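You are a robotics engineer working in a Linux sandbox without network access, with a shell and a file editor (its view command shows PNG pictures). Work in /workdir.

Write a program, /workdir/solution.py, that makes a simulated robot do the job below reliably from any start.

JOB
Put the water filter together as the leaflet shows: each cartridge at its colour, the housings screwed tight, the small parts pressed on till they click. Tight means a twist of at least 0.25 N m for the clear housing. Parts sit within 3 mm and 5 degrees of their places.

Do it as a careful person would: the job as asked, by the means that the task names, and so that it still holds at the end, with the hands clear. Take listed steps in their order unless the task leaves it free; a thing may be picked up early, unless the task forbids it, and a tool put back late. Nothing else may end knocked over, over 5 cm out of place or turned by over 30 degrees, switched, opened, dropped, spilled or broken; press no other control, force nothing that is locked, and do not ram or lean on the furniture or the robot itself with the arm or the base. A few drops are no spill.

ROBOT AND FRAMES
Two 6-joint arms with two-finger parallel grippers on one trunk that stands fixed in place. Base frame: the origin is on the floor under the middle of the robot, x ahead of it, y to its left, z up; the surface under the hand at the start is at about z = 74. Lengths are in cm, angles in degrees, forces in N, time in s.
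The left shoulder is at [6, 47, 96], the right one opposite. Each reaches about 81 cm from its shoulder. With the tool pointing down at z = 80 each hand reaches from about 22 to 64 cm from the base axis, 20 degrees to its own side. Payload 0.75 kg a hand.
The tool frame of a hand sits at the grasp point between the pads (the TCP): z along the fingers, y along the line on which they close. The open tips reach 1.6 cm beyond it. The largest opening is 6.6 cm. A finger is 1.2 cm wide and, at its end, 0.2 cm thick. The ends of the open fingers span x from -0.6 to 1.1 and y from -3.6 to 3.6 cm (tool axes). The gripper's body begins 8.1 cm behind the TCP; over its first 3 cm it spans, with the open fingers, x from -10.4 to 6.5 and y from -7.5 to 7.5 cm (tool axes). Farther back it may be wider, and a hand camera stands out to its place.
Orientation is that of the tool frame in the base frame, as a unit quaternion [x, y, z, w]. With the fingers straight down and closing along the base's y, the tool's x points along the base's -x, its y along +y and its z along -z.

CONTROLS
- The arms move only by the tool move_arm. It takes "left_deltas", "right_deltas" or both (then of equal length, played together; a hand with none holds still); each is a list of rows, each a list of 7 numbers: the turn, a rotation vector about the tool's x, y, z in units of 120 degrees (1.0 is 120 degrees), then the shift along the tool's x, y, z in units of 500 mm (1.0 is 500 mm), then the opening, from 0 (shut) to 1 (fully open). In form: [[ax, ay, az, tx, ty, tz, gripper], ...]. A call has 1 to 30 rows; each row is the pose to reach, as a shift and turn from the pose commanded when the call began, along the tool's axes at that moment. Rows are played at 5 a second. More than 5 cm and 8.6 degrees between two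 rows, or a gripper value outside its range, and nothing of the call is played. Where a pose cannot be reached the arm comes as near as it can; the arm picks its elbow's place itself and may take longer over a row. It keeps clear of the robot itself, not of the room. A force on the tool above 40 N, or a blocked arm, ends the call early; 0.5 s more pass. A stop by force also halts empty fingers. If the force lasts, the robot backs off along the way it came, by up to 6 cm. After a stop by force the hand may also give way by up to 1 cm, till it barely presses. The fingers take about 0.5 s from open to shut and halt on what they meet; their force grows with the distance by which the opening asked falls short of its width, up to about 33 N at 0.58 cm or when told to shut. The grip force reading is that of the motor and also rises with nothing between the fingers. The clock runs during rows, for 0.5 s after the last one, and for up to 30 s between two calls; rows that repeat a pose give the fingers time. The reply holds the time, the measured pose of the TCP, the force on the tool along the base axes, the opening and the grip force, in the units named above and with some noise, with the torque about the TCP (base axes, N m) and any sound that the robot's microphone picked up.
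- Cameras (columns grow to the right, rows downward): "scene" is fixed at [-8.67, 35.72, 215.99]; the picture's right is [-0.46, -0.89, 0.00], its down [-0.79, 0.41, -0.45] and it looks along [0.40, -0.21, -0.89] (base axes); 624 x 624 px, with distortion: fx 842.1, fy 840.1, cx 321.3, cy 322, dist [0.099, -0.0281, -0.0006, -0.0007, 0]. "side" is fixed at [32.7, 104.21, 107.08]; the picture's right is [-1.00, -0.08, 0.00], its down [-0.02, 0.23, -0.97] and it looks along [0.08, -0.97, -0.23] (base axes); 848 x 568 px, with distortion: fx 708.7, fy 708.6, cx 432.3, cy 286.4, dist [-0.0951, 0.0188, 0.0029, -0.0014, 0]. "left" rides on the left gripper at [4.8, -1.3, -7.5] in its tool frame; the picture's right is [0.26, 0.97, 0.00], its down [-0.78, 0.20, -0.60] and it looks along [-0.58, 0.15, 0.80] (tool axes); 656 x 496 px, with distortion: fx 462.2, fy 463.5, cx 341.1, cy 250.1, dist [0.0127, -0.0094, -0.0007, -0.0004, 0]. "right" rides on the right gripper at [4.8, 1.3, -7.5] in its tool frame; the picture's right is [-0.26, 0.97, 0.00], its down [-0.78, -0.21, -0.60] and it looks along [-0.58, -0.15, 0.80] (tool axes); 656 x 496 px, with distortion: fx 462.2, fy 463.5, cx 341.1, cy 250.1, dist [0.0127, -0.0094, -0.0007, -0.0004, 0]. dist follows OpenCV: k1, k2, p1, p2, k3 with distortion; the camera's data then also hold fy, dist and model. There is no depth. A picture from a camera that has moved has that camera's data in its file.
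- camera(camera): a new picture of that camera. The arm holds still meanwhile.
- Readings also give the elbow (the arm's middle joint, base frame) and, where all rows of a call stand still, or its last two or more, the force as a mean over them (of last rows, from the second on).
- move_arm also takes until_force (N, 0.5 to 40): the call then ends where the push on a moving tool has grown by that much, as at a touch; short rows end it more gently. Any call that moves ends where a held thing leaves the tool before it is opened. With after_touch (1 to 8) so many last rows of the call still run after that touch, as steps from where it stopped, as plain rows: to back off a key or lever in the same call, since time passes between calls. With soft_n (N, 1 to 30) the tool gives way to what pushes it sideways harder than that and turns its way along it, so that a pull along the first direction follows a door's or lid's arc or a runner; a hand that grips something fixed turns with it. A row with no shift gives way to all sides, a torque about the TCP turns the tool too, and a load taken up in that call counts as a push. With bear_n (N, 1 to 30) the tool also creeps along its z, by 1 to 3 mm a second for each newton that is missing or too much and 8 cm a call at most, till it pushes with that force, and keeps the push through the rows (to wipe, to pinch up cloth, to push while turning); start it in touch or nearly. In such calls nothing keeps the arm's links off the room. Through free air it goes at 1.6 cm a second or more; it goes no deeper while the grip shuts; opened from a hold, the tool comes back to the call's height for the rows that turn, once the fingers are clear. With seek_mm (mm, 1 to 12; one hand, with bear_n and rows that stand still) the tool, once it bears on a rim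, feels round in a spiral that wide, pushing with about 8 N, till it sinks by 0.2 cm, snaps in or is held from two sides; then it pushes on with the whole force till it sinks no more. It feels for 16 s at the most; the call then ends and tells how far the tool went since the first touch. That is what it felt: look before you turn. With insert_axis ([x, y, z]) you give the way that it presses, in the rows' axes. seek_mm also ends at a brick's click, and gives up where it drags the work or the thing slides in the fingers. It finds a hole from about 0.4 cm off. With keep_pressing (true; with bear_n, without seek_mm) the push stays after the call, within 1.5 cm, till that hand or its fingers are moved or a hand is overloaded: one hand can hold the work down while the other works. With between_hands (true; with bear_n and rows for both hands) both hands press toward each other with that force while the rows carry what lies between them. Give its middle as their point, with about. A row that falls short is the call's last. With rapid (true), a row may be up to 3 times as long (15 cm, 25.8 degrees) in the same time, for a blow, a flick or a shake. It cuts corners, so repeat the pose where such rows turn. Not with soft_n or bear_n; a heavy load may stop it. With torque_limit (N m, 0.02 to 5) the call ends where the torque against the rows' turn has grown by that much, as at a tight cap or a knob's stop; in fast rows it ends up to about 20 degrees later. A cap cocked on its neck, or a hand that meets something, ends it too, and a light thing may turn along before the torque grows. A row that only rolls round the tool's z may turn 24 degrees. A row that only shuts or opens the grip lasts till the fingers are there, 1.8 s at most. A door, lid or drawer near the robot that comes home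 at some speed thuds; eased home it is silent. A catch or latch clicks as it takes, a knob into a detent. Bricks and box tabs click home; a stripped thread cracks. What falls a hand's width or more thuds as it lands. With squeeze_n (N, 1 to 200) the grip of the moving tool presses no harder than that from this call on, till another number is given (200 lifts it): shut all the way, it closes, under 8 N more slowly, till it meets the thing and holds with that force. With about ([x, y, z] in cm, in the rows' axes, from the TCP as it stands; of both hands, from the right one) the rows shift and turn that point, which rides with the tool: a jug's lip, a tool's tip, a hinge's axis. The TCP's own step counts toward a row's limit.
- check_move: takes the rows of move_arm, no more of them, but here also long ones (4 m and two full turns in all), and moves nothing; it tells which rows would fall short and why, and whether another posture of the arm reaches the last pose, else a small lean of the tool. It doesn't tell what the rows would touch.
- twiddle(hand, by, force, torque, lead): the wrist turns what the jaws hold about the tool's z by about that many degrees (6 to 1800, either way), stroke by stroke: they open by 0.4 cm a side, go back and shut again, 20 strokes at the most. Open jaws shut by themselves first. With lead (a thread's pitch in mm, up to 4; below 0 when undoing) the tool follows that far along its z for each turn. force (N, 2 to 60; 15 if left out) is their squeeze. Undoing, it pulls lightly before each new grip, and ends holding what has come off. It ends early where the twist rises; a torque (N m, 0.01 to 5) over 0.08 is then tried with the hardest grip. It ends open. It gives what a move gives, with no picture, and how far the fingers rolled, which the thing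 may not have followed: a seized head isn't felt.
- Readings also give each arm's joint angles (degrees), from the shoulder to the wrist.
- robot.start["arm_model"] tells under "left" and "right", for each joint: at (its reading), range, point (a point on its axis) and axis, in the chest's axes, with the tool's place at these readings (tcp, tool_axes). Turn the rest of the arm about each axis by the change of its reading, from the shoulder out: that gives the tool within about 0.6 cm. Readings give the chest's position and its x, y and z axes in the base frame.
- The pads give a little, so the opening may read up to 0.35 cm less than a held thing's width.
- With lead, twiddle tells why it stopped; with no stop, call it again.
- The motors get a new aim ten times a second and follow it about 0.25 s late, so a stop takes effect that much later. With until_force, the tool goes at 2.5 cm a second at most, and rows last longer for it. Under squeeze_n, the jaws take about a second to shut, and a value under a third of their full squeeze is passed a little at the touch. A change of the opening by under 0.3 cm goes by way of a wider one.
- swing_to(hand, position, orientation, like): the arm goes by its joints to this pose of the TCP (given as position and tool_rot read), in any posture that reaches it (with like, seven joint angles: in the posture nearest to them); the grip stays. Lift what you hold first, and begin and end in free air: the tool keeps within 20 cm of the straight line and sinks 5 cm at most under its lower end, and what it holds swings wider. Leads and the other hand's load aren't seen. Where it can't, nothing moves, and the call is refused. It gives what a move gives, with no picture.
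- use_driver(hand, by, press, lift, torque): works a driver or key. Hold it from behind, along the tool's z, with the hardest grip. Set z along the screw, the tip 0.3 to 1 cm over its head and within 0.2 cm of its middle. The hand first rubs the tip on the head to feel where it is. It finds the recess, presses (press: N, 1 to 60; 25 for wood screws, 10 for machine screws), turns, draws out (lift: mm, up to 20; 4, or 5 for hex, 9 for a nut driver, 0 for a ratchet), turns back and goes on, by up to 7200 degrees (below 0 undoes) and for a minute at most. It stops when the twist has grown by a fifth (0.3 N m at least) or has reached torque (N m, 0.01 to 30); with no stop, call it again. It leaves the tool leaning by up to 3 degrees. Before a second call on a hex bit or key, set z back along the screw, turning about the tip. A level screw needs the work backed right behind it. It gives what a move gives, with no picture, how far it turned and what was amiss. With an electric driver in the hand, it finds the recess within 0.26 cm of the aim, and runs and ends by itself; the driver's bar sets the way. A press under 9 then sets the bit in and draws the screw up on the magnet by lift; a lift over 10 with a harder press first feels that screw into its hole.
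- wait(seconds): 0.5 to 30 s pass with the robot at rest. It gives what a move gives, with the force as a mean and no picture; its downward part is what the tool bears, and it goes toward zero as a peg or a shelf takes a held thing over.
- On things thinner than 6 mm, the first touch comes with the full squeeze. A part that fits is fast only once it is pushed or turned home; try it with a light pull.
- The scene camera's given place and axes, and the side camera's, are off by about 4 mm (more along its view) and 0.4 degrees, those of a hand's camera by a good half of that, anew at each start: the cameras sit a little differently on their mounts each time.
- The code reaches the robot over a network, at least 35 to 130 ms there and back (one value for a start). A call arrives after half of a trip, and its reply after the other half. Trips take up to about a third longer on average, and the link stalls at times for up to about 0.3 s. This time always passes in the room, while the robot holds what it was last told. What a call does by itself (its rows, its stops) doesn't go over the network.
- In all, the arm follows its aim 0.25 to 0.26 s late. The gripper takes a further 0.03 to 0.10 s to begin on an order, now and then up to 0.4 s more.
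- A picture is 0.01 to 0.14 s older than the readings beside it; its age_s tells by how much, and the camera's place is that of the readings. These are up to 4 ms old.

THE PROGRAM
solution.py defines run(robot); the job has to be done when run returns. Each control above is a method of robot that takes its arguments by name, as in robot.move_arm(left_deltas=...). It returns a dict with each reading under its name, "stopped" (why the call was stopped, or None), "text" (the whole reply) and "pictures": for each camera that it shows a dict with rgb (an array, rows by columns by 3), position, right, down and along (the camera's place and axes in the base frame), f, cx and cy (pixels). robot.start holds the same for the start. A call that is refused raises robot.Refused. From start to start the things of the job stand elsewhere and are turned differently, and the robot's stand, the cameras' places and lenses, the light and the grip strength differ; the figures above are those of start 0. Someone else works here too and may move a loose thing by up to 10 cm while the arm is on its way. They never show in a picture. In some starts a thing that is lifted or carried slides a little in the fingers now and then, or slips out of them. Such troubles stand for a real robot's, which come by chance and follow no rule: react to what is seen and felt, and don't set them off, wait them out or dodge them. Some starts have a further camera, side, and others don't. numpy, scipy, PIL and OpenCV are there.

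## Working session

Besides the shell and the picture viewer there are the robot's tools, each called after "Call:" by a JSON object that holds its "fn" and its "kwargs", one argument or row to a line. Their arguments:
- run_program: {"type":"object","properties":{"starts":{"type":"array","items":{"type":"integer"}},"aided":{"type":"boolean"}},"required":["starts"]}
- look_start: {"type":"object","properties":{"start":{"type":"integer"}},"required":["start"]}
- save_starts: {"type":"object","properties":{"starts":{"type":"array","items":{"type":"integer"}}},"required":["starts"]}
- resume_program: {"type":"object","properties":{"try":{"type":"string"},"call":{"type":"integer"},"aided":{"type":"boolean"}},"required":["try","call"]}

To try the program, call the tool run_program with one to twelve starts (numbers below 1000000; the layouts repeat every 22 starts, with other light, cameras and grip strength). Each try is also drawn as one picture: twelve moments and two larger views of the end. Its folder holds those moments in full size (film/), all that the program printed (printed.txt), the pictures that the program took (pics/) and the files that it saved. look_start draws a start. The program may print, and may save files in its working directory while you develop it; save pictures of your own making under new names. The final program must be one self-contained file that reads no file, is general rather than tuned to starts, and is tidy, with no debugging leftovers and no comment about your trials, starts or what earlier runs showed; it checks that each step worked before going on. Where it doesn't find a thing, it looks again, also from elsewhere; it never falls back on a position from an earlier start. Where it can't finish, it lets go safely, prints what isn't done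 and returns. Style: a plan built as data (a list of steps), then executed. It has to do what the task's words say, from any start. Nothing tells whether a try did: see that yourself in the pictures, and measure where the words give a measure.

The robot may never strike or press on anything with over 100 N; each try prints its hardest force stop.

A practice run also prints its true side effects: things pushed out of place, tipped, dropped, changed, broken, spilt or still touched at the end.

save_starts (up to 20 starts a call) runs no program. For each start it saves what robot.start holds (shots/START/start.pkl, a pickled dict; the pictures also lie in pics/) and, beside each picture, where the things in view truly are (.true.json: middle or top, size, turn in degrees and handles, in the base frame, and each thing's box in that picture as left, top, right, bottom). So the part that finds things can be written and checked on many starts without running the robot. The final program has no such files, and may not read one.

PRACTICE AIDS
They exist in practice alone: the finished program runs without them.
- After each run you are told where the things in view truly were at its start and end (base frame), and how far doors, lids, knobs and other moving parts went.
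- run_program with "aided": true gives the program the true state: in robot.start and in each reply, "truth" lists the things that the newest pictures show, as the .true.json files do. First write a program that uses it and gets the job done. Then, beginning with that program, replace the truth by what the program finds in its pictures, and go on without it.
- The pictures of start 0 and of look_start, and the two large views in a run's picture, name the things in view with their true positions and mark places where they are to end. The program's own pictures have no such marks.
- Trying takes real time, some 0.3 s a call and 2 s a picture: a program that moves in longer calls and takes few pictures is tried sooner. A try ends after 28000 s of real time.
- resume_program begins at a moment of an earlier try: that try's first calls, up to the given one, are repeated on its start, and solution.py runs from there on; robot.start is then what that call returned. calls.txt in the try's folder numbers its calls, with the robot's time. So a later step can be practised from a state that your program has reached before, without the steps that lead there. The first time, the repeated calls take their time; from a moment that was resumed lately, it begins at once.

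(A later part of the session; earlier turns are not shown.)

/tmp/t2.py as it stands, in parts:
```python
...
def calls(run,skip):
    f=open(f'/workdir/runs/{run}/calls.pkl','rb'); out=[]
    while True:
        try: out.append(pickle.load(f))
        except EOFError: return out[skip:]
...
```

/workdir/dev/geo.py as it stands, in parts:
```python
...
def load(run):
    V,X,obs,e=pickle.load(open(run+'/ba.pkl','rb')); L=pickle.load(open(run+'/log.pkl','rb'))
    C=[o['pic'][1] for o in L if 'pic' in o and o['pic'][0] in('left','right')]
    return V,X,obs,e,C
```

```bash
cd /workdir; cat src/l_*.py src/m_*.py
```

```text
# ---------------------------------------------------------------- handling parts

# The offsets at which a part is offered to its seat, one after the other.
PECKS = [np.zeros(3)] + [radius * heading(137.5 * k) for k, radius in enumerate(np.linspace(0.08, 0.3, 13))]
# A seal goes over its socket far side first: how far ahead, how high and how much it leans.
SEAL_PATH = ((0.3, 2.2, 7), (0.3, 1.5, 7), (0.1, 1.25, 7), (-0.08, 1.0, 7), (0, 0.6, 4), (0, 0.15, 0))
TIGHT = 0.3  # N m


class Fitter(Lookout):
    """Takes parts, carries them and fits them."""

    def __init__(self, robot):
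        super().__init__(robot)
        self.journey = None

    def look_in_hand(self, clear=True):
        """Measures how the part lies in the fingers and tells if it has slid.
        In clear air a doubtful picture is backed by one from higher up."""
        views, part, before, hold = [self.look()], self.part, self.held, self.journey.hold
        if self.arm.opening < hold.width - 0.7:
            raise Trouble(f"the {part.name} has left the hand")
        self.held, share = held_pose(part, before, hold.pad, views)
        if clear and (share < 0.35 or differ(before, self.held, 0.6, 9)):
            self.follow(self.arm.arc(self.arm.q, raised(self.arm, self.arm.q, self.arm.pose[0][2] + 2)))
            views.append(self.look())
            self.held, share = held_pose(part, before, hold.pad, views)
        note('in hand', self.held[0] - before[0], turn_of(self.held[1] @ before[1].T), share, len(views))
        shot(views[-1], [placed(placed(part.shape, self.held), views[-1].tool)], 'held')
        return differ(before, self.held, 0.5, 4)

    def pick(self, journey):
        """Looks at the part and takes it, unless it lies otherwise than the journey supposed."""
        part, hold, arm, before = journey.part, journey.hold, journey.arm, journey.part.pose
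        note('pick', part.name, part.pose[0], arm.hand, hold.height, hold.tilt, SPINS[journey.spin], journey.cost, journey.straight)
        if journey.cost == np.inf:
            raise Trouble(f"no hand can bring the {part.name} there")
        self.use(arm)
        if journey.straight and self.measured_by is not arm:
            self.inspect(part.kind, self.room.seat(journey.step))
        views = self.observe(placed(part.shape, part.pose), self.room.tubes([part]),
                             1 + (part.kind in POINTED or self.room.astray(part)))
        self.locate(part, views, 1.5)
        self.watch()
        if differ(part.pose, before, 1.2, 9):
            return
        arm.set_grip(hold.opening(TO_PICK))
        self.travel(self.reach(journey.grasp(4)))
        self.locate(part, views + [self.look()], 0.5)
        self.glide(journey.grasp(3))
        self.glide(journey.grasp(), 0.7)
        arm.settle(*journey.grasp(), 0.15, 0.12, 2)
        if heights(*journey.grasp(), FULL_OPENING)[0] < self.room.floor + 0.05:
            arm.press(self.reach(journey.grasp()), 1.5)
        note('at grasp', *arm.error(*journey.grasp()), arm.force)
        arm.set_grip(0, squeeze_n=200)
        note('closed', arm.opening, hold.width, *arm.error(*journey.grasp()))
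        if not -0.55 < arm.opening - hold.width < 0.3:
            raise Trouble(f"the fingers did not close well on the {part.name}")
        p, R = relative(arm.pose, part.pose)
        self.journey, self.part, part.pose, part.missed_at = journey, part, None, np.zeros((0, 3))
        self.held = p - [0, (p + hold.height * R[:, 2])[1], 0], R
        self.glide((arm.pose[0] + journey.rise * UP, arm.pose[1]), 1.0)
        self.look_in_hand()

    def over(self, pose, height, offset=0.0):
        """The tool's pose that holds the part this far above a pose."""
        return self.journey.hold.letting_go(tool_for((pose[0] + height * UP + offset, pose[1]), self.held), pose)

    def height_over(self, pose):
        return within(self.arm.pose, self.held)[0][2] - pose[0][2]

    def back_off(self, opening):
        """Opens the fingers and draws them back."""
        self.arm.relax()
        self.arm.set_grip(opening)
        self.part, (p, R) = None, self.arm.pose
        self.glide((p - 4 * R[:, 2], R), 1.0)

    def set_down(self, pose):
        self.glide(self.over(pose, 0.7), 1.0)
        self.arm.settle(*self.over(pose, 0.7), 0.3, 0.2, 2)
        self.glide(self.over(pose, 0), 0.25)
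        self.arm.press(self.reach(self.over(pose, 0)), 1.5)
        note('set down', within(self.arm.pose, self.held)[0] - pose[0], self.arm.force)
        self.room.put(self.part, (np.r_[within(self.arm.pose, self.held)[0][:2], pose[0][2]], pose[1]))
        self.back_off(self.journey.hold.opening(TO_LEAVE))

    def offer_seal(self, pose, offset):
        """Hooks the seal over its socket with the far side first, or with the near side if the arm is stretched."""
        R = self.over(pose, 0)[1]
        for ahead in np.outer([1, -1], unit((R[:, 2] - R[:, 0]) * [1, 1, 0])):
            path = [self.over((pose[0] + forth * ahead, rot_vec(lean * np.cross(UP, ahead)) @ pose[1]), height, offset)
                    for forth, height, lean in SEAL_PATH]
            if all(inverse(self.arm.hand, *tool)[2] > 28 for tool in path):
                break
        self.glide(path[0], 0.5)
        self.arm.settle(*path[0], 0.05, 0.15)
        for tool in path[1:]:
            self.glide(tool, 0.2)
        self.look_in_hand(clear=False)
        p, R = within(self.arm.pose, self.held)
        note('seal at', p - pose[0], R[:, 2], self.arm.force, ahead)
        return p[2] - pose[0][2] + SHAPES["seal"][0, 7] * norm(R[:2, 2]) < 1.25

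    def offer(self, pose, offset):
        """Lowers the part on to its seat, this far off its middle; tells if it went home."""
        kind, arm = self.part.kind, self.arm
        lip, arm.heard = SEATS[kind].lip - SEATS[kind].leave, ""
        self.glide(self.over(pose, lip + 0.6, offset), 0.5)
        arm.settle(*self.over(pose, lip + 0.6, offset), 0.05, 0.15)
        self.glide(self.over(pose, lip - 0.75, offset), 0.25)
        note('offer', offset, within(arm.pose, self.held)[0] - pose[0], lip, arm.force)
        if self.height_over(pose) > lip - 0.3:
            return False
        if lip > 2:
            self.glide(self.over(pose, 0.8, offset), 0.8)
            arm.settle(*self.over(pose, 0.8, offset), 0.07, 0.2, 2)
        self.glide(self.over(pose, 0, offset), 0.25)
        for force in (4, 8, 12, 16) if kind in POSTS else (2,) if kind == "housing" else (6,):
            arm.press(self.reach(self.over(pose, 0, offset)), force)
            note('press', force, within(arm.pose, self.held)[0] - pose[0], arm.force, arm.heard)
            if "snap" in arm.heard:
                return True
        self.look_in_hand(clear=False)
        note('home?', within(arm.pose, self.held)[0] - pose[0], within(arm.pose, self.held)[1][:, 2])
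        return kind not in POSTS and not differ(within(arm.pose, self.held), pose, 0.45, 8)

    def insert(self, step, pose):
        """Offers the part to its seat till it goes home or slides in the fingers."""
        part, seal = self.part, step.kind == "seal"
        for offset in PECKS[:4] if seal else PECKS:
            if (self.offer_seal if seal else self.offer)(pose, offset):
                part.step, part.seat = step, self.room.seat(step)
                return self.back_off(self.journey.hold.opening(TO_LEAVE))
            self.arm.relax()
            self.glide(self.over(pose, rise_from(step.kind)), 0.7)
            if self.look_in_hand():
                return
        self.measured_by = None
        raise Trouble(f"the {part.name} does not go on")

    def measure_seated(self, part):
        """The pose on the base in which the hand's camera shows a part that has been put on its seat."""
        room, (p, R), seat = self.room, part.seat, SEATS[part.kind]
        views = self.inspect(part.kind, part.seat, part)
        others = room.tubes([part])
        heights_ = np.arange(seat.end, min(seat.lip, seat.leave + 1.5) + 0.2, 0.3)
        guesses = [(np.r_[p[:2], z], R) for z in heights_]
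        if part.kind == "seal":
            guesses += [(np.r_[p[:2], 0.7], rot_vec(14 * heading(way))) for way in range(0, 360, 45)]
        spread = [0.15, 0.15, 0.2, *[3 if part.kind == "seal" else 0.01 if part.kind in POSTS else 0.6] * 2,
                  5 if part.kind in POINTED else 0.01]
        fits = [fit_shape(part.shape, within(room.base, guess), views, others, spread, (7, 4, 3, 2))
                for guess in guesses]
        pose, share = max(fits, key=lambda fit: fit[1])
        if share < 0.4:
            pose, share = max((pose, share), any_slant(part, middle(part.shape, pose), views, others),
                              key=lambda fit: fit[1])
            note('any slant', share)
        score = best_near(part, [pose], views, others, 0.15)[0]
        note('seated', part.name, relative(room.base, pose)[0] - [*part.step.at, seat.end], turn_of(relative(room.base, pose)[1] @ R.T), share, score)
        [shot(view, [placed(part.shape, pose)], 'seated') for view in views]
        if share < 0.3 or score < 0.15:
            part.seat = None
            raise Trouble(f"the {part.name} is not on its seat")
        return relative(room.base, pose)

    def check(self, part):
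        """Makes sure that the part is where it is to end; if not, it counts as loose again."""
        p, R = self.room.seat(part.step)
        aim = p + (SEATS[part.kind].end - SEATS[part.kind].leave) * UP, R
        found = self.measure_seated(part)
        if differ(found, aim, 0.28, 4.5):
            part.seat, part.pose = None, within(self.room.base, found)
            raise Trouble(f"the {part.name} sits amiss")
        part.seat = found if part.kind == "cartridge" else aim

    def turn(self, part, force):
        """Turns a housing by strokes, for about a turn; tells if it came tight."""
        centre = within(self.room.base, part.seat)[0]
        arm, hold, first, last = turning_range(self.arms, self.room, (centre, np.eye(3)), self.room.points())
        self.use(arm)
        if self.measured_by is not arm:
            self.inspect(part.kind, part.seat, part)
        centre = within(self.room.base, (np.r_[part.step.at, part.seat[0][2]], np.eye(3)))[0] + hold.height * UP

        def tool(azimuth, back=0.0):
            R = tool_rot(azimuth, hold.tilt)
            return centre - R @ (hold.pad + [0, 0, back]), R

        def azimuth():
            return first + wrap(bearing(arm.pose[1][:, 1]) - 90 - first)

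        def sweep(end, push=0, **options):
            marks = np.linspace(azimuth(), end, 2 + int(abs(end - azimuth()) / 6))[1:]
            return arm.follow([self.reach(tool(mark)) for mark in marks], 1, -push * UP, **options)

        def centred():
            p, R = arm.pose
            return centre + 0.6 * R[:, 1] * [1, 1, 0] * (R[:, 1] @ (p + R @ hold.pad - centre))

        self.travel(self.reach(tool(first, 4)))
        self.glide(tool(first), 0.7)
        turned = stops = 0
        while True:
            arm.set_grip(0, squeeze_n=200)
            if abs(arm.opening - hold.width) > 0.55:
                raise Trouble("the fingers did not close well on the housing")
            centre = centred()
            free = sweep(last, force, torque_limit=TIGHT)
            stroke = first - azimuth()
            note('stroke', free, round(stroke), arm.pose[0] + arm.pose[1] @ hold.pad - centre, centre, arm.force, arm.torque, arm.opening)
            stops = 0 if free else stops + 1 if stroke < 18 else 1
            turned += max(stroke, 15)
            centre = centred() - THREAD_PITCH * stroke / 360 * UP
            if stops == 2 or turned > 380 and not stops:
                break
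            arm.relax()
            arm.set_grip(FULL_OPENING)
            sweep(first)
        self.back_off(FULL_OPENING)
        return stops == 2

    def tighten(self, part):
        seat = SEATS[part.kind]
        for _ in range(6):
            before = part.seat[0][2]
            tight = self.turn(part, 5 if before > seat.leave - 0.15 else 2)
            found = self.measure_seated(part)
            part.seat = np.r_[part.step.at, found[0][2]], np.eye(3)
            if tight and found[0][2] < seat.end + 0.15:
                return
            if found[0][2] > seat.leave - 0.12:
                part.seat, part.pose = None, within(self.room.base, found)
                raise Trouble("the housing has not caught its thread")
        raise Trouble("the housing does not come tight")

    def carry(self, step=None):
        """Takes the held part to its next stop and leaves it there, unless it slides on the way."""
        pose, final = self.journey.next_stop(self.held, step is not None and self.measured_by is self.arm)
        rise = rise_from(self.part.kind) if final else LIFT
        higher = self.over(pose, rise + 1)
        self.travel(self.reach(higher if self.arm.solve(*higher) is not None else self.over(pose, rise)))
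        self.watch()
        if self.look_in_hand():
            return
        if final:
            self.insert(step, pose)
        else:
            self.set_down(pose)

    def fit(self, step):
        """Carries out a step of the plan, from wherever it has got to."""
        for _ in range(16):
            fitted = [part for part in self.room.parts if part.seat and part.step == step]
            if fitted:
                return (self.tighten if step.kind == "housing" else self.check)(fitted[0])
            if self.part:
                self.carry(step)
                continue
            parts = [part for part in self.room.loose() if (part.kind, part.colour) == (step.kind, step.colour)]
            if not parts:
                self.look_round()
                raise Trouble(f"the {step.colour} {step.kind} had to be sought")
            amiss = [part for part in parts if beyond_base(self.room.base, part.pose[0]) < 0]
            self.pick(choose_journey(self.arms, self.room, amiss or parts, step))
        raise Trouble("the part does not get to its seat")

    def draw_base_near(self):
        """Pulls the base toward the arms if a seat is out of their reach."""
        far = too_far(self.room.base).max() > 1.8
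        for _ in range(8):
            pull = far and too_far(self.room.base).max() > 0.5 and choose_pull(self.arms, self.room)
            note('too far', too_far(self.room.base), pull and (pull[0].hand, pull[1][0], pull[2]))
            if not pull:
                return
            arm, (p, R), shift, poses = pull
            blocking = [part for part in self.room.loose() if self.blocks(part, pull)]
            if blocking and not self.part:
                self.pick(Journey(self.arms, self.room, blocking[0]))
            if blocking or self.part:
                if self.part:
                    self.carry()
                continue
            self.use(arm)
            self.travel(self.reach((p - 4 * R[:, 2], R)))
            self.watch()
            self.glide((p, R), 0.7)
            arm.set_grip(0, squeeze_n=200)
            for lead in np.arange(0.5, norm(shift) + 4, 0.7):
                along = p + lead * unit(shift)
                arm.follow([self.reach((along, R))], 1, 15 * unit(shift))
                done = (arm.pose[0] - p) @ unit(shift)
                note('pull', lead, arm.pose[0] - p, arm.force, arm.opening)
                if done > norm(shift) - 0.2 or arm.opening < 4:
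                    break
            self.room.base = poses[int(np.clip(round(2 * done), 0, len(poses) - 1))]
            self.back_off(FULL_OPENING)
            self.inspect("socket", (np.r_[SOCKETS[1], 0], np.eye(3)))

    def blocks(self, part, pull):
        """Whether a loose part is in the way of a pull on the base."""
        arm, (p, R), shift, poses = pull
        points = shell(placed(part.shape, part.pose))
        postures = [arm.solve(at, R) for at in (p - 4 * R[:, 2], p, p + shift)]
        return (min(beyond_base(pose, points).min() for pose in poses[1:]) < min(1, beyond_base(poses[0], points).min())
                or any(clearance(arm, q, points, 0, FULL_OPENING, NOTHING) < 1 for q in postures if q is not None))

    def get_clear(self):
        """Draws the hand back from what it touches."""
        arm, (p, R) = self.arm, self.arm.pose
        if self.part and arm.opening < self.journey.hold.width - 0.7:
            self.part = None
        arm.relax()
        if not self.part:
            arm.set_grip(max(arm.grip * FULL_OPENING, arm.opening + TO_LEAVE))
        away = rise_from(self.part.kind) * UP if self.part else -4 * R[:, 2]
        arm.follow(arm.line((p, R), (p + away, R), 1.0) or [arm.q])

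    def recover(self):
        self.get_clear()
        self.look_again()

    def leave_off(self):
        """Puts down what the hand holds and parks."""
        self.get_clear()
        for _ in range(4):
            if self.part:
                self.carry()
        self.park()


# ---------------------------------------------------------------- the job

def make_plan(room, colours):
    """The leaflet's steps in its order; within a step the sockets that are hardest to reach come first."""
    sockets = sorted(SOCKETS, key=lambda at: -reach_to(room.base[0] + room.base[1] @ [*at, 0]))
    return ([Step("seal", "red", at, 0) for at in sockets]
            + [Step("cartridge", colours[SOCKETS.index(at)], at, 0) for at in sockets]
            + [Step("end cap", "blue", at, 0) for at in sockets]
            + [Step("housing", "clear", at, 0) for at in sockets]
            + [Step("drain cap", "yellow", POSTS["drain cap"], 0), Step("elbow", "green", POSTS["elbow"], 180),
               Step("knob", "black", POSTS["knob"], 0), Step("spout", "chrome", POSTS["spout"], 0)])


def shut_in(arms, room, plan):
    """The steps whose posts no hand could reach once the parts before them are on."""
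    points, found = room.points(room.loose()), []
    for step in plan:
        if step.kind in POSTS and seat_stands(arms, room, step, points).min() == np.inf:
            found.append(step)
        points = np.vstack([points, shell(placed(SHAPES[step.kind], within(room.base, room.seat(step))))])
    return found


def persist(fitter, action, tries=8):
    """Runs an action, and again after each trouble."""
    fitter.doubted = []
    for attempt in range(tries):
        try:
            if attempt and fitter.room:
                fitter.recover()
            return action()
        except (Trouble, fitter.robot.Refused) as trouble:
            print(f"Trying again: {trouble}.")
            note('TROUBLE', trouble)
    raise Trouble("it failed too often")


def run(robot):
    fitter, plan = Fitter(robot), []
    try:
        colours = persist(fitter, fitter.survey, 3)
        persist(fitter, fitter.draw_base_near)
        plan = make_plan(fitter.room, colours)
        early = shut_in(fitter.arms, fitter.room, plan)
        for step in early:
            print(f"The {step.kind} goes on early: the housings will shut its post in.")
        plan = early + [step for step in plan if step not in early]
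        while plan:
            persist(fitter, functools.partial(fitter.fit, plan[0]))
            plan.pop(0)
        persist(fitter, fitter.park)
    except Trouble as trouble:
        print(f"Giving up: {trouble}. Not done:", ", ".join(f"{step.colour} {step.kind}" for step in plan) or "all")
        if fitter.room:
            with contextlib.suppress(Trouble, robot.Refused):
                fitter.leave_off()
```

View /workdir/start0/pics/000_scene.png

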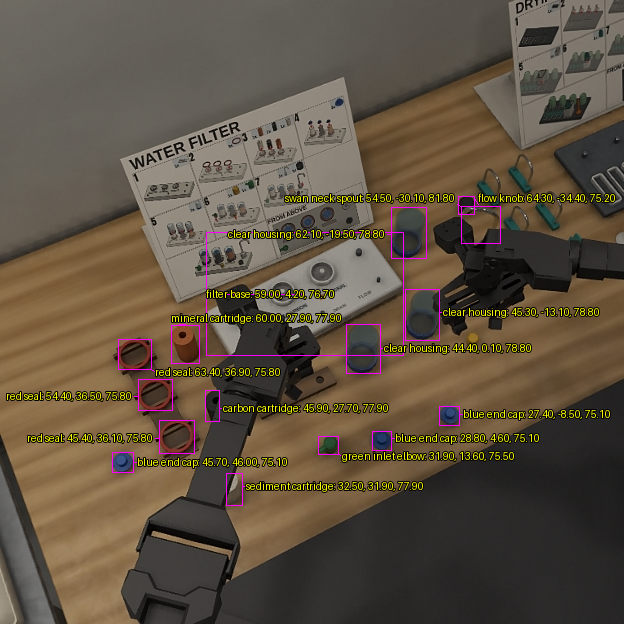

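```bash
cd /workdir; cat dev/hook.py dev/all.py dev/ed.py dev/sh.py dev/calls.py; ls runs; du -sh runs; df -h /workdir | tail -1; free -m; nproc; ls pics | head -50
```

```text
# development only: logs every call of the robot
import pickle,time,glob,io,os,numpy as np
_f=open('log.txt','w'); T0=time.time()
np.set_printoptions(precision=2,suppress=True,linewidth=220)
def say(*a): print(*a,file=_f,flush=True)
class Spy:
    def __init__(s,r): s._r=r; s.start=r.start; s.Refused=r.Refused; s.n=0; s.t=r.start.get('time_s',0); s.last=r.start; s.truth=r.start.get('truth'); s.out=open('calls.pkl','wb'); s.keep('start',{},r.start)
    def keep(s,name,kw,o):
        pickle.dump((name,kw,{k:({c:{a:b for a,b in d.items() if a!='rgb'} for c,d in v.items()} if k=='pictures' else v) for k,v in o.items()}),s.out); s.out.flush()
    def __getattr__(s,name):
        f=getattr(s._r,name)
        def g(**kw):
            o=f(**kw); s.n+=1; s.keep(name,kw,o); s.t=o.get('time_s',s.t); s.last=o; s.truth=o.get('truth',s.truth)
            extra=[l for l in o['text'].split('\n') if not l.startswith(('left_','right_','chest','time_s','truth')) and 'joints allow' not in l]
            if extra and name!='camera': say(f'   [{s.n} t={s.t}]',' | '.join(extra)[:400])
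            return o
        return g
class _P(pickle.Pickler):
    def persistent_id(s,o): return 'robot' if isinstance(o,Spy) else None
def checkpoint(robot,state,name=''):
    with open(f'ck_{robot.n}.pkl','wb') as f: _P(f).dump(state)
    say(f'== checkpoint {robot.n} t={robot.t} real={time.time()-T0:.0f} {name}')
def restore(robot,run,n):
    class U(pickle.Unpickler):
        def persistent_load(s,i): return robot
    robot.n=n
    return U(open(f'/workdir/runs/{run}/ck_{n}.pkl','rb')).load()
# development only: loads the source parts into this module
import glob as _g, pickle, time, sys, json, types, os
_SRC=os.environ.get('SRC','/workdir/src')
def note(*a): pass
def shot(*a): pass
for _f in sorted(_g.glob(_SRC+'/*.py')): exec(compile(open(_f).read(),_f,'exec'))
np.set_printoptions(precision=2,suppress=True,linewidth=220)
def bright(v,g=.75): return np.clip((v.rgb/np.asarray(v.white))**g*235,0,255).astype(np.uint8)[...,::-1].copy()
def loadw(run,n):
    d=pickle.load(open(_g.glob(f'/workdir/runs/{run}*/w{n:04d}.pkl')[0],'rb')); v=View.__new__(View); v.__dict__.update(d); v.rgb=cv2.imdecode(d['png'],1)
    hid=np.zeros(v.rgb.shape[:2],np.uint8); p,R=v.tool
    for side in (-1,1):
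        for a,b in itertools.pairwise(finger_corners(v.opening,side)): cv2.fillConvexPoly(hid,cv2.convexHull(v.project(p+np.linspace(a,b,5).reshape(-1,3)@R.T).round().astype(np.int32)),1)
    v.clear=1-cv2.dilate(hid,np.ones((7,7),np.uint8)).astype(np.float32); return v
def over(v,Ts,text=''):
    im=bright(v)
    for T in Ts:
        for p in v.project(outline(v,T,np.vstack(Ts),6)[0]): cv2.circle(im,tuple((p*8).round().astype(int)),8,(255,0,255),-1,cv2.LINE_AA,3)
    im=im[::-1,::-1].copy(); cv2.putText(im,text,(5,20),0,.6,(0,255,255),2); return im
def sheet(ims,cols,name='/workdir/pics/s.png'):
    ims=list(ims)
    while len(ims)%cols: ims.append(ims[0]*0)
    cv2.imwrite(name,np.vstack([np.hstack(ims[i:i+cols]) for i in range(0,len(ims),cols)]))
def sub(f,a,b,n=1):
    f='/workdir/src/'+[x for x in __import__('os').listdir('/workdir/src') if x.startswith(f)][0]
    s=open(f).read(); assert a in s,(f,a); open(f,'w').write(s.replace(a,b,n))
def between(f,a,b,new):
    f='/workdir/src/'+[x for x in __import__('os').listdir('/workdir/src') if x.startswith(f)][0]
    s=open(f).read(); i=s.index(a); j=s.index(b,i) if b else len(s); open(f,'w').write(s[:i]+new+s[j:])
import sys,cv2,numpy as np,glob
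# usage: sh.py cols scale files...
cols,sc=int(sys.argv[1]),float(sys.argv[2]); ims=[]
for f in sys.argv[3:]:
    im=cv2.resize(cv2.imread(f),(int(656*sc),int(496*sc)),interpolation=cv2.INTER_AREA if sc<1 else cv2.INTER_CUBIC)
    cv2.putText(im,f.split('/')[-1][:-4],(5,15),0,.5,(0,255,255),1); ims.append(im)
while len(ims)%cols: ims.append(ims[0]*0)
cv2.imwrite('/workdir/pics/s.png',np.vstack([np.hstack(ims[i:i+cols]) for i in range(0,len(ims),cols)]))
import sys; sys.path.insert(0,'/workdir/dev')
from all import *
import glob
run,first,a,b=sys.argv[1],*map(int,sys.argv[2:5])
f=open(glob.glob(f'/workdir/runs/{run}*/calls.pkl')[0],'rb'); n=first
while True:
    try: name,kw,o=pickle.load(f)
    except EOFError: break
    if a<=n<=b and name=='move_arm':
        h=[k for k in kw if 'deltas' in k][0].split('_')[0]; rows=np.array(kw[h+'_deltas']); R=Rotation.from_quat(o[h+'_tool_rot']).as_matrix()
        print(n,o['time_s'],h,len(rows),'last row',R@rows[-1,3:6]*50,(R@rows[-1,:3]*120).round(1),round(rows[-1,6],2),'pos',np.array(o[h+'_position']),'F',np.array(o[h+'_contact_force']),'q',np.array(o[h+'_joint angles']).round(0),o.get('heard',''),(o['stopped'] or '')[:40])
    n+=1
002_start1
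004_start0
005_start0
006_start0
007_start3
008_start3
009_start25
009_start3
009_start47
010_start25
010_start3
011_start0
012_start1
012_start11
012_start2
012_start8
012_start9
013_start4
014_start4
015_start4
016_start4
017_start4
018_start4
019_start4
020_start4
021_start4
022_start4
023_start4
024_start1
024_start4
025_start1
025_start4
026_start1
027_start1
837M	runs
/dev/vda        252G  2.7G   79G   4% /
               total        used        free      shared  buff/cache   available
Mem:            3984         308        3552          13         347        3676
Swap:              0           0           0
2
l1.png
l2.png
s.png
s1.png
s2.png
sheet0.png
sheet1.png
sheet2.png
sheet3.png
```

```bash
cd /workdir; grep -nE "seated|press|snap|pop|TROUBLE|checkpoint" runs/027_start1/log.txt | tail -70 | cut -c1-230
```

```text
1:== checkpoint 468 t=620.7 real=0 ('end cap', 'blue', (-3.5, 2.5), 0) mem=92 cpu=0
11: 491 press 6 [-0.04 0.03 0.05] [4.20 -3.90 11.60] 
15: 499 seated blue end cap [-0.02 -0.08 0.04] [-0.08 0.03 -0.00] 0.85 0.82
16:== checkpoint 499 t=664.5 real=55 ('end cap', 'blue', (5.0, 2.5), 0) mem=155 cpu=6
27: 527 press 6 [0.00 -0.09 -0.01] [3.20 3.00 11.40] 
31: 535 seated blue end cap [0.04 0.01 -0.03] [0.24 -0.21 0.00] 0.85 0.79
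32:== checkpoint 535 t=716.7 real=117 ('end cap', 'blue', (-12.0, 2.5), 0) mem=155 cpu=11
44: 564 press 6 [-0.11 0.03 -0.01] [2.60 -0.70 10.80] 
48: 572 seated blue end cap [-0.02 -0.19 0.02] [-0.18 -0.00 -0.00] 0.85 0.80
49:== checkpoint 572 t=764.4 real=171 ('housing', 'clear', (-3.5, 2.5), 0) mem=155 cpu=15
61: 599 press 2 [0.08 -0.07 0.29] [0.50 0.10 6.30] 
66: 614 press 2 [0.09 0.05 0.38] [0.60 -0.20 9.70] 
73: 634 press 2 [-0.01 0.01 -0.24] [2.00 -0.90 3.50] 
85: 679 seated clear housing [0.02 0.04 0.60] [0.19 0.17 0.00] 0.59 0.54
95: 720 seated clear housing [0.02 0.04 0.26] [0.27 0.24 0.00] 0.58 0.53
107: 761 seated clear housing [-0.00 0.02 0.06] [0.00 0.26 -0.00] 0.53 0.50
108:== checkpoint 761 t=1048.1 real=636 ('housing', 'clear', (5.0, 2.5), 0) mem=157 cpu=25
119: 792 press 2 [0.10 0.06 -0.07] [4.40 4.00 5.10] 
129: 827 seated clear housing [-0.00 0.00 0.59] [-0.10 0.06 -0.00] 0.58 0.45
137: 858 seated clear housing [-0.03 -0.03 0.24] [0.02 -0.00 0.00] 0.59 0.42
148: 894 seated clear housing [-0.02 -0.02 0.05] [0.12 -0.02 0.00] 0.55 0.47
149:== checkpoint 894 t=1287.5 real=1059 ('housing', 'clear', (-12.0, 2.5), 0) mem=157 cpu=34
172: 948 press 2 [-0.04 0.00 -0.08] [1.10 -1.30 6.00] 
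182: 983 seated clear housing [-0.02 -0.10 0.58] [0.10 0.21 0.00] 0.56 0.55
190:1014 seated clear housing [-0.02 -0.08 0.23] [0.30 0.20 0.00] 0.55 0.54
200:1045 seated clear housing [-0.03 -0.09 0.04] [0.14 0.21 0.00] 0.56 0.56
201:== checkpoint 1045 t=1558.8 real=1649 ('drain cap', 'yellow', (0.8, -4.8), 0) mem=157 cpu=46
213:1074 press 5 [-0.04 -0.02 0.11] [0.10 -1.00 8.80] 
214:   [1075 t=1606.5] heard: snap
215:1075 press 9 [-0.02 0.00 -0.00] [2.80 1.40 10.30] snap
216:   [1076 t=1607.2] heard: pop
218:1082 seated yellow drain cap [-0.00 -0.02 0.14] [-0.00 -0.00 0.00] 0.67 0.77
219:== checkpoint 1082 t=1614.1 real=1746 ('elbow', 'green', (-15.0, -4.6), 180) mem=157 cpu=50
231:   [1114 t=1667.6] heard: snap
232:1114 press 5 [-0.05 -0.00 -0.02] [1.60 -0.20 13.10] snap
233:   [1115 t=1668.5] heard: pop
235:1121 seated green elbow [0.02 -0.07 0.15] [-0.00 -0.00 0.00] 0.71 0.69
236:== checkpoint 1121 t=1677.6 real=1847 ('knob', 'black', (13.5, -4.0), 0) mem=160 cpu=58
251:1164 press 5 [-0.00 -0.02 0.12] [2.40 1.40 8.70] 
252:   [1165 t=1733.1] heard: snap
253:1165 press 9 [0.02 -0.01 0.04] [9.30 5.50 10.50] snap
254:   [1166 t=1733.9] heard: pop
256:1172 seated black knob [0.03 -0.02 0.19] [0.00 0.00 -0.00] 0.58 0.69
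257:== checkpoint 1172 t=1741.2 real=1972 ('spout', 'chrome', (13.5, 3.0), 0) mem=160 cpu=62
271:   [1213 t=1800.8] heard: snap
272:1214 press 5 [0.03 0.08 0.35] [-0.30 0.70 11.00] 
273:1215 press 9 [-0.05 0.16 0.34] [5.80 2.20 13.50] 
274:1216 press 13 [-0.22 0.23 0.26] [10.40 5.10 15.50] 
275:1217 press 18 [-1.15 0.23 -1.07] [6.10 3.90 16.20] 
277:1218 press 24 [-3.45 -0.44 -4.38] [-1.20 -1.60 4.30] 
278:1219 TROUBLE the chrome spout has left the hand
281:1224 TROUBLE no hand can bring the chrome spout there
283:1229 TROUBLE no hand can bring the chrome spout there
285:1234 TROUBLE no hand can bring the chrome spout there
287:1239 TROUBLE no hand can bring the chrome spout there
289:1244 TROUBLE no hand can bring the chrome spout there
291:1249 TROUBLE no hand can bring the chrome spout there
293:1254 TROUBLE no hand can bring the chrome spout there
```

```bash
cd /workdir; cat dev/pl.py dev/fd.py dev/lay.py dev/sv.py; ls runs/027_start1 | grep -v '^[vw]0' | grep -v '^[vw]1'; ls shots | wc -l; ls shots/0; cat runs/027_start1/printed.txt | head
```

```text
import sys; sys.path.insert(0,'/workdir/dev')
from all import *
import all as A
ARMS=[Arm.__new__(Arm) for h in HANDS]
for a,h in zip(ARMS,HANDS): a.hand=h; a.offset=np.zeros(6); a.opening=6.6; a.q=inverse(h,*parked(h))
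def mount(h):
    s=-1 if h=='left' else 1; R=np.array([[-.26*s,.97,0],[-.78,-.21*s,-.6],[-.58,-.15*s,.8]]).T; u,_,vt=np.linalg.svd(R); return np.array([4.8,1.3*s,-7.5]),u@vt
def dry(room,verbose=True):
    for _ in range(5):
        far=too_far(room.base)
        if far.max()<=(1.5 if _==0 else .5): break
        pull=choose_pull(ARMS,room); print('  far',far,pull and (pull[0].hand,pull[2],[p.name for p in room.loose() if Fitter.blocks(None,p,pull)]))
        if not pull: break
        room.base=pull[3][-1]
    plan=make_plan(room,('white','black','orange')); e=shut_in(ARMS,room,plan); plan=e+[s for s in plan if s not in e]; o=''
    for step in plan:
        t0=time.time(); o+=f' | {step.kind[:4]}'
        for hop in range(8):
            j=choose_journey(ARMS,room,[p for p in room.loose() if (p.kind,p.colour)==(step.kind,step.colour)],step); p=j.part
            o+=f" {'' if j.step else 'ASIDE:'+p.kind}{j.arm.hand[0].upper()}{j.hold.tilt}:{j.cost:.0f}"
            if j.cost==np.inf: break
            a=j.arm
            try:
                V=viewpoints(a,mount(a.hand),skin(placed(p.shape,p.pose)),room,room.tubes([p]),1)
                a.q=V[0]; route(a,a.solve(*j.grasp(4)),room.points(),room.floor,NOTHING)
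                g=j.grasp(); held=relative(g,p.pose); p.pose=None; a.q=a.solve(g[0]+UP*j.rise,g[1])
                pose,final=j.next_stop(held,True)
                t=tool_for((pose[0]+UP*(rise_from(p.kind) if final else LIFT),pose[1]),held)
                route(a,a.solve(*t),room.points(),room.floor,placed(p.shape,held))
                if final:
                    p.step,p.seat=step,room.seat(step); t=tool_for(pose,held); a.q=a.solve(t[0]-4*t[1][:,2],t[1])
                    V=viewpoints(a,mount(a.hand),skin(placed(p.shape,pose)),room,room.tubes([p]),2); route(a,V[0],room.points(),room.floor,NOTHING)
                    if p.kind=='housing':
                        r=turning_range(ARMS,room,(pose[0],np.eye(3)),room.points()); o+=f' turn {r[0].hand[0]}{r[1].tilt}/{r[2]-r[3]}'; p.seat=(p.seat[0]-UP,p.seat[1])
                    break
                p.pose=pose
            except Trouble as t: o+=f' !{t}'; p.step,p.seat,p.pose=step,room.seat(step),None; break
        if time.time()-t0>12: o+=f' ({time.time()-t0:.0f}s)'
    print(o,flush=True)
if __name__=='__main__':
    for s in sys.argv[1:]:
        room=pickle.load(open(f'/tmp/room_{s}.pkl','rb')); t0=time.time(); print(s)
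        for p in room.parts: p.step=None
        room.fixed=np.vstack([room.fixed,PLATFORM]); dry(room); print('  ',round(time.time()-t0))
from geomfit import *
NAME={'red seal':('seal','red'),'sediment cartridge':('cartridge','white'),'carbon cartridge':('cartridge','black'),'mineral cartridge':('cartridge','orange'),'blue end cap':('end cap','blue'),'clear housing':('housing','clear'),'swan neck spout':('spout','chrome'),'flow knob':('knob','black'),'green inlet elbow':('elbow','green')}
def scenes():
    for r in RUNS+['/workdir/runs/013_start4']:
        D=pickle.load(open(r+'/D.pkl','rb')); yield r[-8:],View(D[0][1]),D[0][3]
if __name__=='__main__':
  for name,v,truth in scenes():
    t0=time.time(); v.white=white_of([v]); g=find_base(v); pose,q=fit_base(g,[v],NOTHING,1.8); b=[t for t in truth if 'base' in t['name']][0]
    top=v.sample(v.tones,v.project(pose[0]+grid((15,1),(6,1),(0,1))@pose[1].T))
    print(name,'base',pose[0]-b['centre'],round(wrap(bearing(pose[1][:,0])-b['yaw']),1),round(q,2),np.median(top,0),round(time.time()-t0,1))
    v.p=v.p+(np.r_[b['centre'][:2],77.6]-pose[0])*[1,1,0]
    spots=table_spots(.35); spots=spots[np.minimum(norm((spots-shoulder('left'))[:,:2]),norm((spots-shoulder('right'))[:,:2]))<80]
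    spots=spots[(np.abs((spots-pose[0])@pose[1])[:,:2]-BASE_SIZE[:2]/2).max(1)>.5]
    for k in dict.fromkeys(PARTS):
        t0=time.time(); part=Part(*k); S=sightings(part,v,NOTHING,spots); T=[t for t in truth if NAME.get(t['name'])==k]; o=''; last=[]
        for s,p in S[:40]:
            if any(norm(p[0]-l)<3 for l in last): continue
            last.append(p[0])
            d=min([norm(p[0][:2]+(p[1][:2,0]*2.3 if k[0]=='spout' else 0)-t['centre'][:2]) for t in T]+[99])
            o+=f' {s:.2f}'+(f'(ok{d:.1f})' if d<1.5 else f'@{p[0][0]:.0f},{p[0][1]:.0f}')
            if len(last)>=PARTS.count(k)+2: break
        print('   ',part.name.ljust(17),f'{time.time()-t0:.1f}s',o)
import json,glob,sys,pickle,numpy as np
sys.path.insert(0,'/workdir/dev')
from kin import *
def things(s):
    T={}
    for f in glob.glob(f'/workdir/shots/{s}/pics/*.true.json'):
        for t in json.load(open(f))['things']: T[(t['name'],tuple(t['centre']))]=t
    return [T[k] for k in sorted(T)]
SEAT=dict(sed=(-11.7,2.3),car=(-3.1,2.3),min=(5.4,2.3),inl=(-14.6,-5),dra=(1.3,-5),flo=(14,-4.2),spo=(14,3))
def D(p): return np.hypot(p[0]-6,p[1]-47),np.hypot(p[0]-6,p[1]+47)
if __name__=='__main__':
  for s in range(22):
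    T=things(s); b=[t for t in T if 'base' in t['name']][0]
    o=f"{s:2d} y{b['yaw']:4.0f} "
    for k,v in SEAT.items():
        p=np.array(b['centre'])+rz(b['yaw'])@[*v,0]; l,r=D(p); o+=f'{k} {l:.0f}/{r:.0f} '
    o+=' | far: '+' '.join(f"{t['name'].split()[-1][:4]} {min(D(t['centre'])):.0f}" for t in T if min(D(t['centre']))>63 and t is not b)
    print(o)
  for s in (0,1,2): 
    a,b=things(s),things(s+22); print([ (x['centre'],y['centre']) for x,y in zip(a,b)][:3], pickle.load(open(f'/workdir/shots/{s+22}/start.pkl','rb'))['pictures']['scene']['position'],pickle.load(open(f'/workdir/shots/{s}/start.pkl','rb'))['pictures']['scene']['position'])
import sys,resource; sys.path.insert(0,'/workdir/dev')
from fd import *
ims=[]
for s in (0,1,2,8,9,11,4):
    cams,tours,sc,truth,P=pickle.load(open(f'/tmp/t_{s}.pkl','rb'))
    for T in tours:
        w=white_of(T)
        for v in T: v.white=w
    V=tours[0]+tours[1]; sc.white=white_of([sc]); t0=time.time()
    b0,q=fit_base(BASE_SHAPE,find_base(sc),[sc],NOTHING,1.8,.01); b,q2=fit_base(BASE_SHAPE,[b0],V,NOTHING,1.8,.5)
    sc.p=sc.p+b[0]-b0[0]; room=Room(b,find_leaflet(P,b)); tb=[t for t in truth if 'base' in t['name']][0]; off=b[0][:2]-tb['centre'][:2]
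    arms=np.vstack([arm_tubes(types.SimpleNamespace(hand=h,offset=np.zeros(6),q=inverse(h,shoulder(h)+heading(k*84)*27+UP*5,tool_rot(k*84)))) for h,k in (('left',-1),('right',1))])
    o=f'{s}: '
    for part in room.parts:
        if part.kind=='spout':
            F=sightings(part,without_known(sc,shell(room.tubes())),room.open_table(.35,.5),stances('spout',False)); F.sort(key=lambda f:-f[0]); print('    ',[t for t in truth if 'spout' in t['name']][0]['centre'],' '.join(f'{a:.2f}@{p[0][0]:.0f},{p[0][1]:.0f}' for a,p in F[:6]))
        sc_,part.pose=room.search(part,sc,V,arms)
        if part.pose is None: o+=f' {part.kind[:4]} NONE'; continue
        p=part.pose; T=[t for t in truth if NAME.get(t['name'])==(part.kind,part.colour)]
        d,t=min([(norm(p[0][:2]-off+(p[1][:2,0]*2.3 if part.kind=='spout' else 0)-t['centre'][:2]),t) for t in T]+[(9,0)],key=lambda x:x[0])
        o+=f' {part.kind[:4]} {sc_:.2f}/{d:.1f}'+(f"/{wrap(bearing(p[1][:,0])-t['yaw']):.0f}" if part.kind in POINTED and t else '')
    t1=time.time(); room.map_clutter(sc,arms,V); print(o,round(t1-t0),round(time.time()-t1),len(room.points()),resource.getrusage(0).ru_maxrss//1000)
    pickle.dump(room,open(f'/tmp/room_{s}.pkl','wb'))
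    im=bright(sc); F=room.fixed
    for k,c in ((np.abs(F[:,2]-room.floor-.95)<.01,(0,255,0)),(np.abs(F[:,2]-room.floor-.5)<.01,(0,0,255))):
        for p in sc.project(F[k]): cv2.circle(im,tuple(p.round().astype(int)),1,c,-1)
    ims.append(im[100:520])
sheet(ims[:6],3)
calls.pkl
calls.txt
ck_1045.pkl
ck_1082.pkl
ck_1121.pkl
ck_1172.pkl
ck_468.pkl
ck_499.pkl
ck_535.pkl
ck_572.pkl
ck_761.pkl
ck_894.pkl
film
film.png
log.txt
pics
printed.txt
solution.py
40
pics
start.pkl
Trying again: the chrome spout has left the hand.
Trying again: no hand can bring the chrome spout there.
Trying again: no hand can bring the chrome spout there.
Trying again: no hand can bring the chrome spout there.
Trying again: no hand can bring the chrome spout there.
Trying again: no hand can bring the chrome spout there.
Trying again: no hand can bring the chrome spout there.
Trying again: no hand can bring the chrome spout there.
ended by Trouble('it failed too often')
```

```bash
cd /workdir; ls /tmp/*.pkl keep; cat runs/025_start1/log.txt | head -60 | cut -c1-200; cat runs/025_start1/calls.txt | head -5
```

```text
/tmp/room_0.pkl
/tmp/room_1.pkl
/tmp/room_11.pkl
/tmp/room_2.pkl
/tmp/room_4.pkl
/tmp/room_8.pkl
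/tmp/room_9.pkl
/tmp/t_0.pkl
/tmp/t_4.pkl

keep:
room_0.pkl
room_1.pkl
room_11.pkl
room_2.pkl
room_4.pkl
room_8.pkl
room_9.pkl
  44 survey 0.32 0.82 [56.83 -1.06 77.73] -90.18 ([-0.11 -0.00 -0.22 0.97 2.01 0.09] [-1.16 -0.12 -0.01 3.46 1.16 1.58])
  44 found red seal 0.79 ([57.90 36.73 75.73] [0.00 0.00 1.00] 0.00)
  44 found red seal 0.74 ([48.80 36.55 75.73] [0.00 0.00 1.00] 0.00)
  44 found red seal 0.60 ([66.82 36.90 75.73] [0.00 0.00 1.00] 0.00)
  44 found orange cartridge 0.72 ([67.53 6.63 74.13] [0.00 0.00 1.00] 0.00)
  44 found black cartridge 0.80 ([64.37 22.55 74.13] [0.00 0.00 1.00] 0.00)
  44 found white cartridge 0.83 ([37.25 16.60 74.13] [0.00 0.00 1.00] 0.00)
  44 found clear housing 0.72 ([76.27 -31.87 74.13] [0.00 0.00 1.00] 0.00)
  44 found clear housing 0.72 ([55.28 -33.28 74.13] [0.00 0.00 1.00] 0.00)
  44 found clear housing 0.46 ([33.40 -19.10 74.13] [0.00 0.00 1.00] 0.00)
  44 found blue end cap 0.73 ([49.32 22.03 74.13] [0.00 0.00 1.00] 0.00)
  44 found blue end cap 0.72 ([30.95 3.98 74.13] [0.00 0.00 1.00] 0.00)
  44 found blue end cap 0.70 ([44.27 -10.18 74.13] [0.00 0.00 1.00] 0.00)
  44 found yellow drain cap 0.77 ([47.40 -23.48 74.13] [0.00 0.00 1.00] 0.00)
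  44 found green elbow 0.58 ([32.70 -5.98 74.13] [0.00 0.00 1.00] -90.00)
  44 found black knob 0.65 ([56.87 -25.07 74.13] [0.00 0.00 1.00] 0.00)
  44 found chrome spout 0.19 ([47.40 -37.65 74.13] [0.00 0.00 1.00] 150.00)
== checkpoint 44 t=54.5 real=69 None mem=492 cpu=12
  44 too far [0 0 0 0 0 0 0] False
  44 early ()
== checkpoint 44 t=54.5 real=70 ('seal', 'red', (-3.5, 2.5), 0) mem=492 cpu=13
  44 pick red seal [48.80 36.55 75.73] left 0.19 34 90 0.48 True
  48 base [0.00 -0.08 -0.05] 0.02 0.69
  50 locate red seal [-0.12 0.00 -0.04] [0.00 0.00 -0.00] 0.85 0.86 1.00
  54 locate red seal [0.04 0.04 0.02] [0.00 -0.00 0.00] 0.61 0.76 1.00
  57 at grasp [-0.03 -0.03 0.05] [0.20 0.17 -0.08] [0.40 0.20 1.30]
  58 closed 5.75 5.86 [0.05 -0.17 0.08] [-0.11 -0.08 -0.21]
  60 in hand [0.10 0.06 -0.07] 0.17 free [-0.26 0.01 0.11] [4.26 -0.49 0.58] 0.81 SLID
  60 next stop 0.31 [59.35 2.35 77.68] True
  64 in hand [0.01 -0.00 -0.01] 0.75 free [0.05 -0.01 -0.09] [-0.10 0.50 -0.10] 0.76 
  74 in hand [0.00 -0.00 -0.00] 0.67 free [0.02 -0.00 -0.04] [-0.06 0.25 0.06] 0.67 
  74 seal at [0.01 -0.11 1.14] [-0.00 0.01 1.00] [-5.70 4.80 0.30] [-0.69 0.72 0.00]
  81 base [0.01 0.02 -0.01] -0.01 0.70
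  81 seated red seal [-0.06 0.03 0.03] [-0.47 0.42 -0.00] 0.77 0.94
== checkpoint 81 t=119.7 real=129 ('seal', 'red', (5.0, 2.5), 0) mem=492 cpu=19
  81 pick red seal [57.90 36.73 75.73] left 0.19 26 90 8.48 False
  83 locate red seal [-0.16 -0.10 -0.03] [-0.00 0.00 -0.00] 0.85 0.87 1.00
  87 locate red seal [0.04 0.06 0.04] [0.00 0.00 0.00] 0.57 0.77 1.00
  90 at grasp [-0.11 0.03 -0.12] [0.50 0.20 0.02] [-2.30 1.30 1.70]
  91 closed 5.73 5.86 [-0.09 -0.06 -0.10] [0.11 0.18 -0.20]
  93 in hand [-0.02 -0.13 -0.15] 0.24 free [-0.23 -0.02 -0.21] [7.49 -0.14 -1.42] 0.77 SLID
  93 next stop 8.20 [27.50 13.00 74.13] False
  96 in hand [-0.00 -0.00 0.01] 0.77 free [-0.05 0.00 0.09] [0.17 -0.64 0.66] 0.78 
  99 set down [0.02 -0.22 1.04] [0.20 -0.70 3.00]
 102 pick red seal [27.52 12.78 74.13] right 0.19 34 120 3.14 True
 107 base [-0.00 0.03 0.01] -0.25 0.68
 109 locate red seal [0.07 0.10 -0.00] [-0.00 0.00 0.00] 0.90 0.95 1.00
 113 locate red seal [0.01 0.03 -0.02] [-0.00 0.00 -0.00] 0.89 0.85 0.89
 116 at grasp [-0.04 0.13 -0.05] [0.02 -0.03 0.46] [0.50 -0.90 5.10]
 117 closed 5.70 5.86 [0.03 0.14 -0.05] [0.22 -0.01 0.19]
 119 in hand [0.01 0.00 0.23] 0.21 free [-0.23 -0.01 -0.01] [1.09 0.44 -0.77] 0.85 SLID
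 119 next stop 0.00 [59.31 -6.10 77.67] True
 123 in hand [0.00 0.00 -0.00] 0.79 free [0.00 -0.00 0.00] [1.64 -0.10 2.28] 0.80 
 131 in hand [0.01 0.01 -0.06] 0.36 free [-0.14 0.03 -0.34] [1.33 -6.97 -0.71] 0.40 
 131 seal at [-0.04 0.01 0.28] [0.00 0.00 1.00] [7.30 5.20 -2.40] [0.77 0.64 -0.00]
 138 base [0.01 0.02 0.01] 0.00 0.72
 138 seated red seal [0.00 -0.06 -0.01] [-0.45 -0.19 -0.00] 0.71 0.90
== checkpoint 138 t=201.7 real=210 ('seal', 'red', (-12.0, 2.5), 0) mem=492 cpu=28
 138 pick red seal [66.82 36.90 75.73] left 0.19 34 290 0.22 True
 143 base [-0.01 -0.05 -0.01] 0.27 0.71
1 1.8 s swing_to
2 3.3 s swing_to
3 3.3 s camera
4 3.6 s camera
5 6.0 s move_arm
```

```bash
cd /workdir; ls runs/025_start1/pics | head -30; python - <<'E'
import pickle
f=open('/workdir/runs/025_start1/calls.pkl','rb')
for i in range(6):
    n,k,o=pickle.load(f); print(i,n,k if n!='move_arm' else '',list(o.keys())[:30], {c:list(d) for c,d in o.get('pictures',{}).items()})
E
python -c "import cv2,numpy,scipy,sys; print(cv2.__version__,numpy.__version__,scipy.__version__,sys.version)"
```

```text
000_left.json
000_left.png
000_right.json
000_right.png
000_scene.json
000_scene.png
000_side.json
000_side.png
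003_scene.json
003_scene.png
004_left.json
004_left.png
006_left.json
006_left.png
008_left.json
008_left.png
011_left.json
011_left.png
013_left.json
013_left.png
015_left.json
015_left.png
018_left.json
018_left.png
020_left.json
020_left.png
022_left.json
022_left.png
025_left.json
025_left.png
0 start {} ['stopped', 'text', 'time_s', 'left_position', 'left_tool_rot', 'left_contact_force', 'left_torque', 'left_opening', 'left_finger_force', 'left_joint angles', 'left_elbow', 'right_position', 'right_tool_rot', 'right_contact_force', 'right_torque', 'right_opening', 'right_finger_force', 'right_joint angles', 'right_elbow', 'chest position', 'chest axes', 'pictures', 'arm_model'] {'scene': ['position', 'right', 'down', 'along', 'f', 'cx', 'cy', 'fy', 'dist', 'model', 'age_s'], 'right': ['position', 'right', 'down', 'along', 'f', 'cx', 'cy', 'fy', 'dist', 'model', 'age_s'], 'left': ['position', 'right', 'down', 'along', 'f', 'cx', 'cy', 'fy', 'dist', 'model', 'age_s'], 'side': ['position', 'right', 'down', 'along', 'f', 'cx', 'cy', 'fy', 'dist', 'model', 'age_s']}
1 swing_to {'hand': 'left', 'position': [8.822268508226642, 20.14790882505662, 101.0], 'orientation': [0.6691306063588581, 0.7431448254773942, -4.0972432764445166e-17, 4.550449659119046e-17]} ['stopped', 'text', 'time_s', 'left_position', 'left_tool_rot', 'left_contact_force', 'left_torque', 'left_opening', 'left_finger_force', 'left_joint angles', 'left_elbow', 'right_position', 'right_tool_rot', 'right_contact_force', 'right_torque', 'right_opening', 'right_finger_force', 'right_joint angles', 'right_elbow', 'chest position', 'chest axes', 'pictures'] {}
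2 swing_to {'hand': 'right', 'position': [8.822268508226642, -20.14790882505662, 101.0], 'orientation': [-0.6691306063588581, 0.7431448254773942, 4.0972432764445166e-17, 4.550449659119046e-17]} ['stopped', 'text', 'time_s', 'left_position', 'left_tool_rot', 'left_contact_force', 'left_torque', 'left_opening', 'left_finger_force', 'left_joint angles', 'left_elbow', 'right_position', 'right_tool_rot', 'right_contact_force', 'right_torque', 'right_opening', 'right_finger_force', 'right_joint angles', 'right_elbow', 'chest position', 'chest axes', 'pictures'] {}
3 camera {'camera': 'scene'} ['stopped', 'text', 'taken', 'pictures'] {'scene': ['position', 'right', 'down', 'along', 'f', 'cx', 'cy', 'fy', 'dist', 'model', 'age_s']}
4 camera {'camera': 'left'} ['stopped', 'text', 'taken', 'pictures'] {'left': ['position', 'right', 'down', 'along', 'f', 'cx', 'cy', 'fy', 'dist', 'model', 'age_s']}
5 move_arm  ['stopped', 'text', 'time_s', 'left_position', 'left_tool_rot', 'left_contact_force', 'left_torque', 'left_opening', 'left_finger_force', 'left_joint angles', 'left_elbow', 'right_position', 'right_tool_rot', 'right_contact_force', 'right_torque', 'right_opening', 'right_finger_force', 'right_joint angles', 'right_elbow', "left joints allow a turn about the tool's z of", 'chest position', 'chest axes', 'pictures'] {}
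4.12.0 2.3.5 1.16.1 3.13.15 (main, Aug  5 2026, 12:25:43) [GCC 15.3.0]
```

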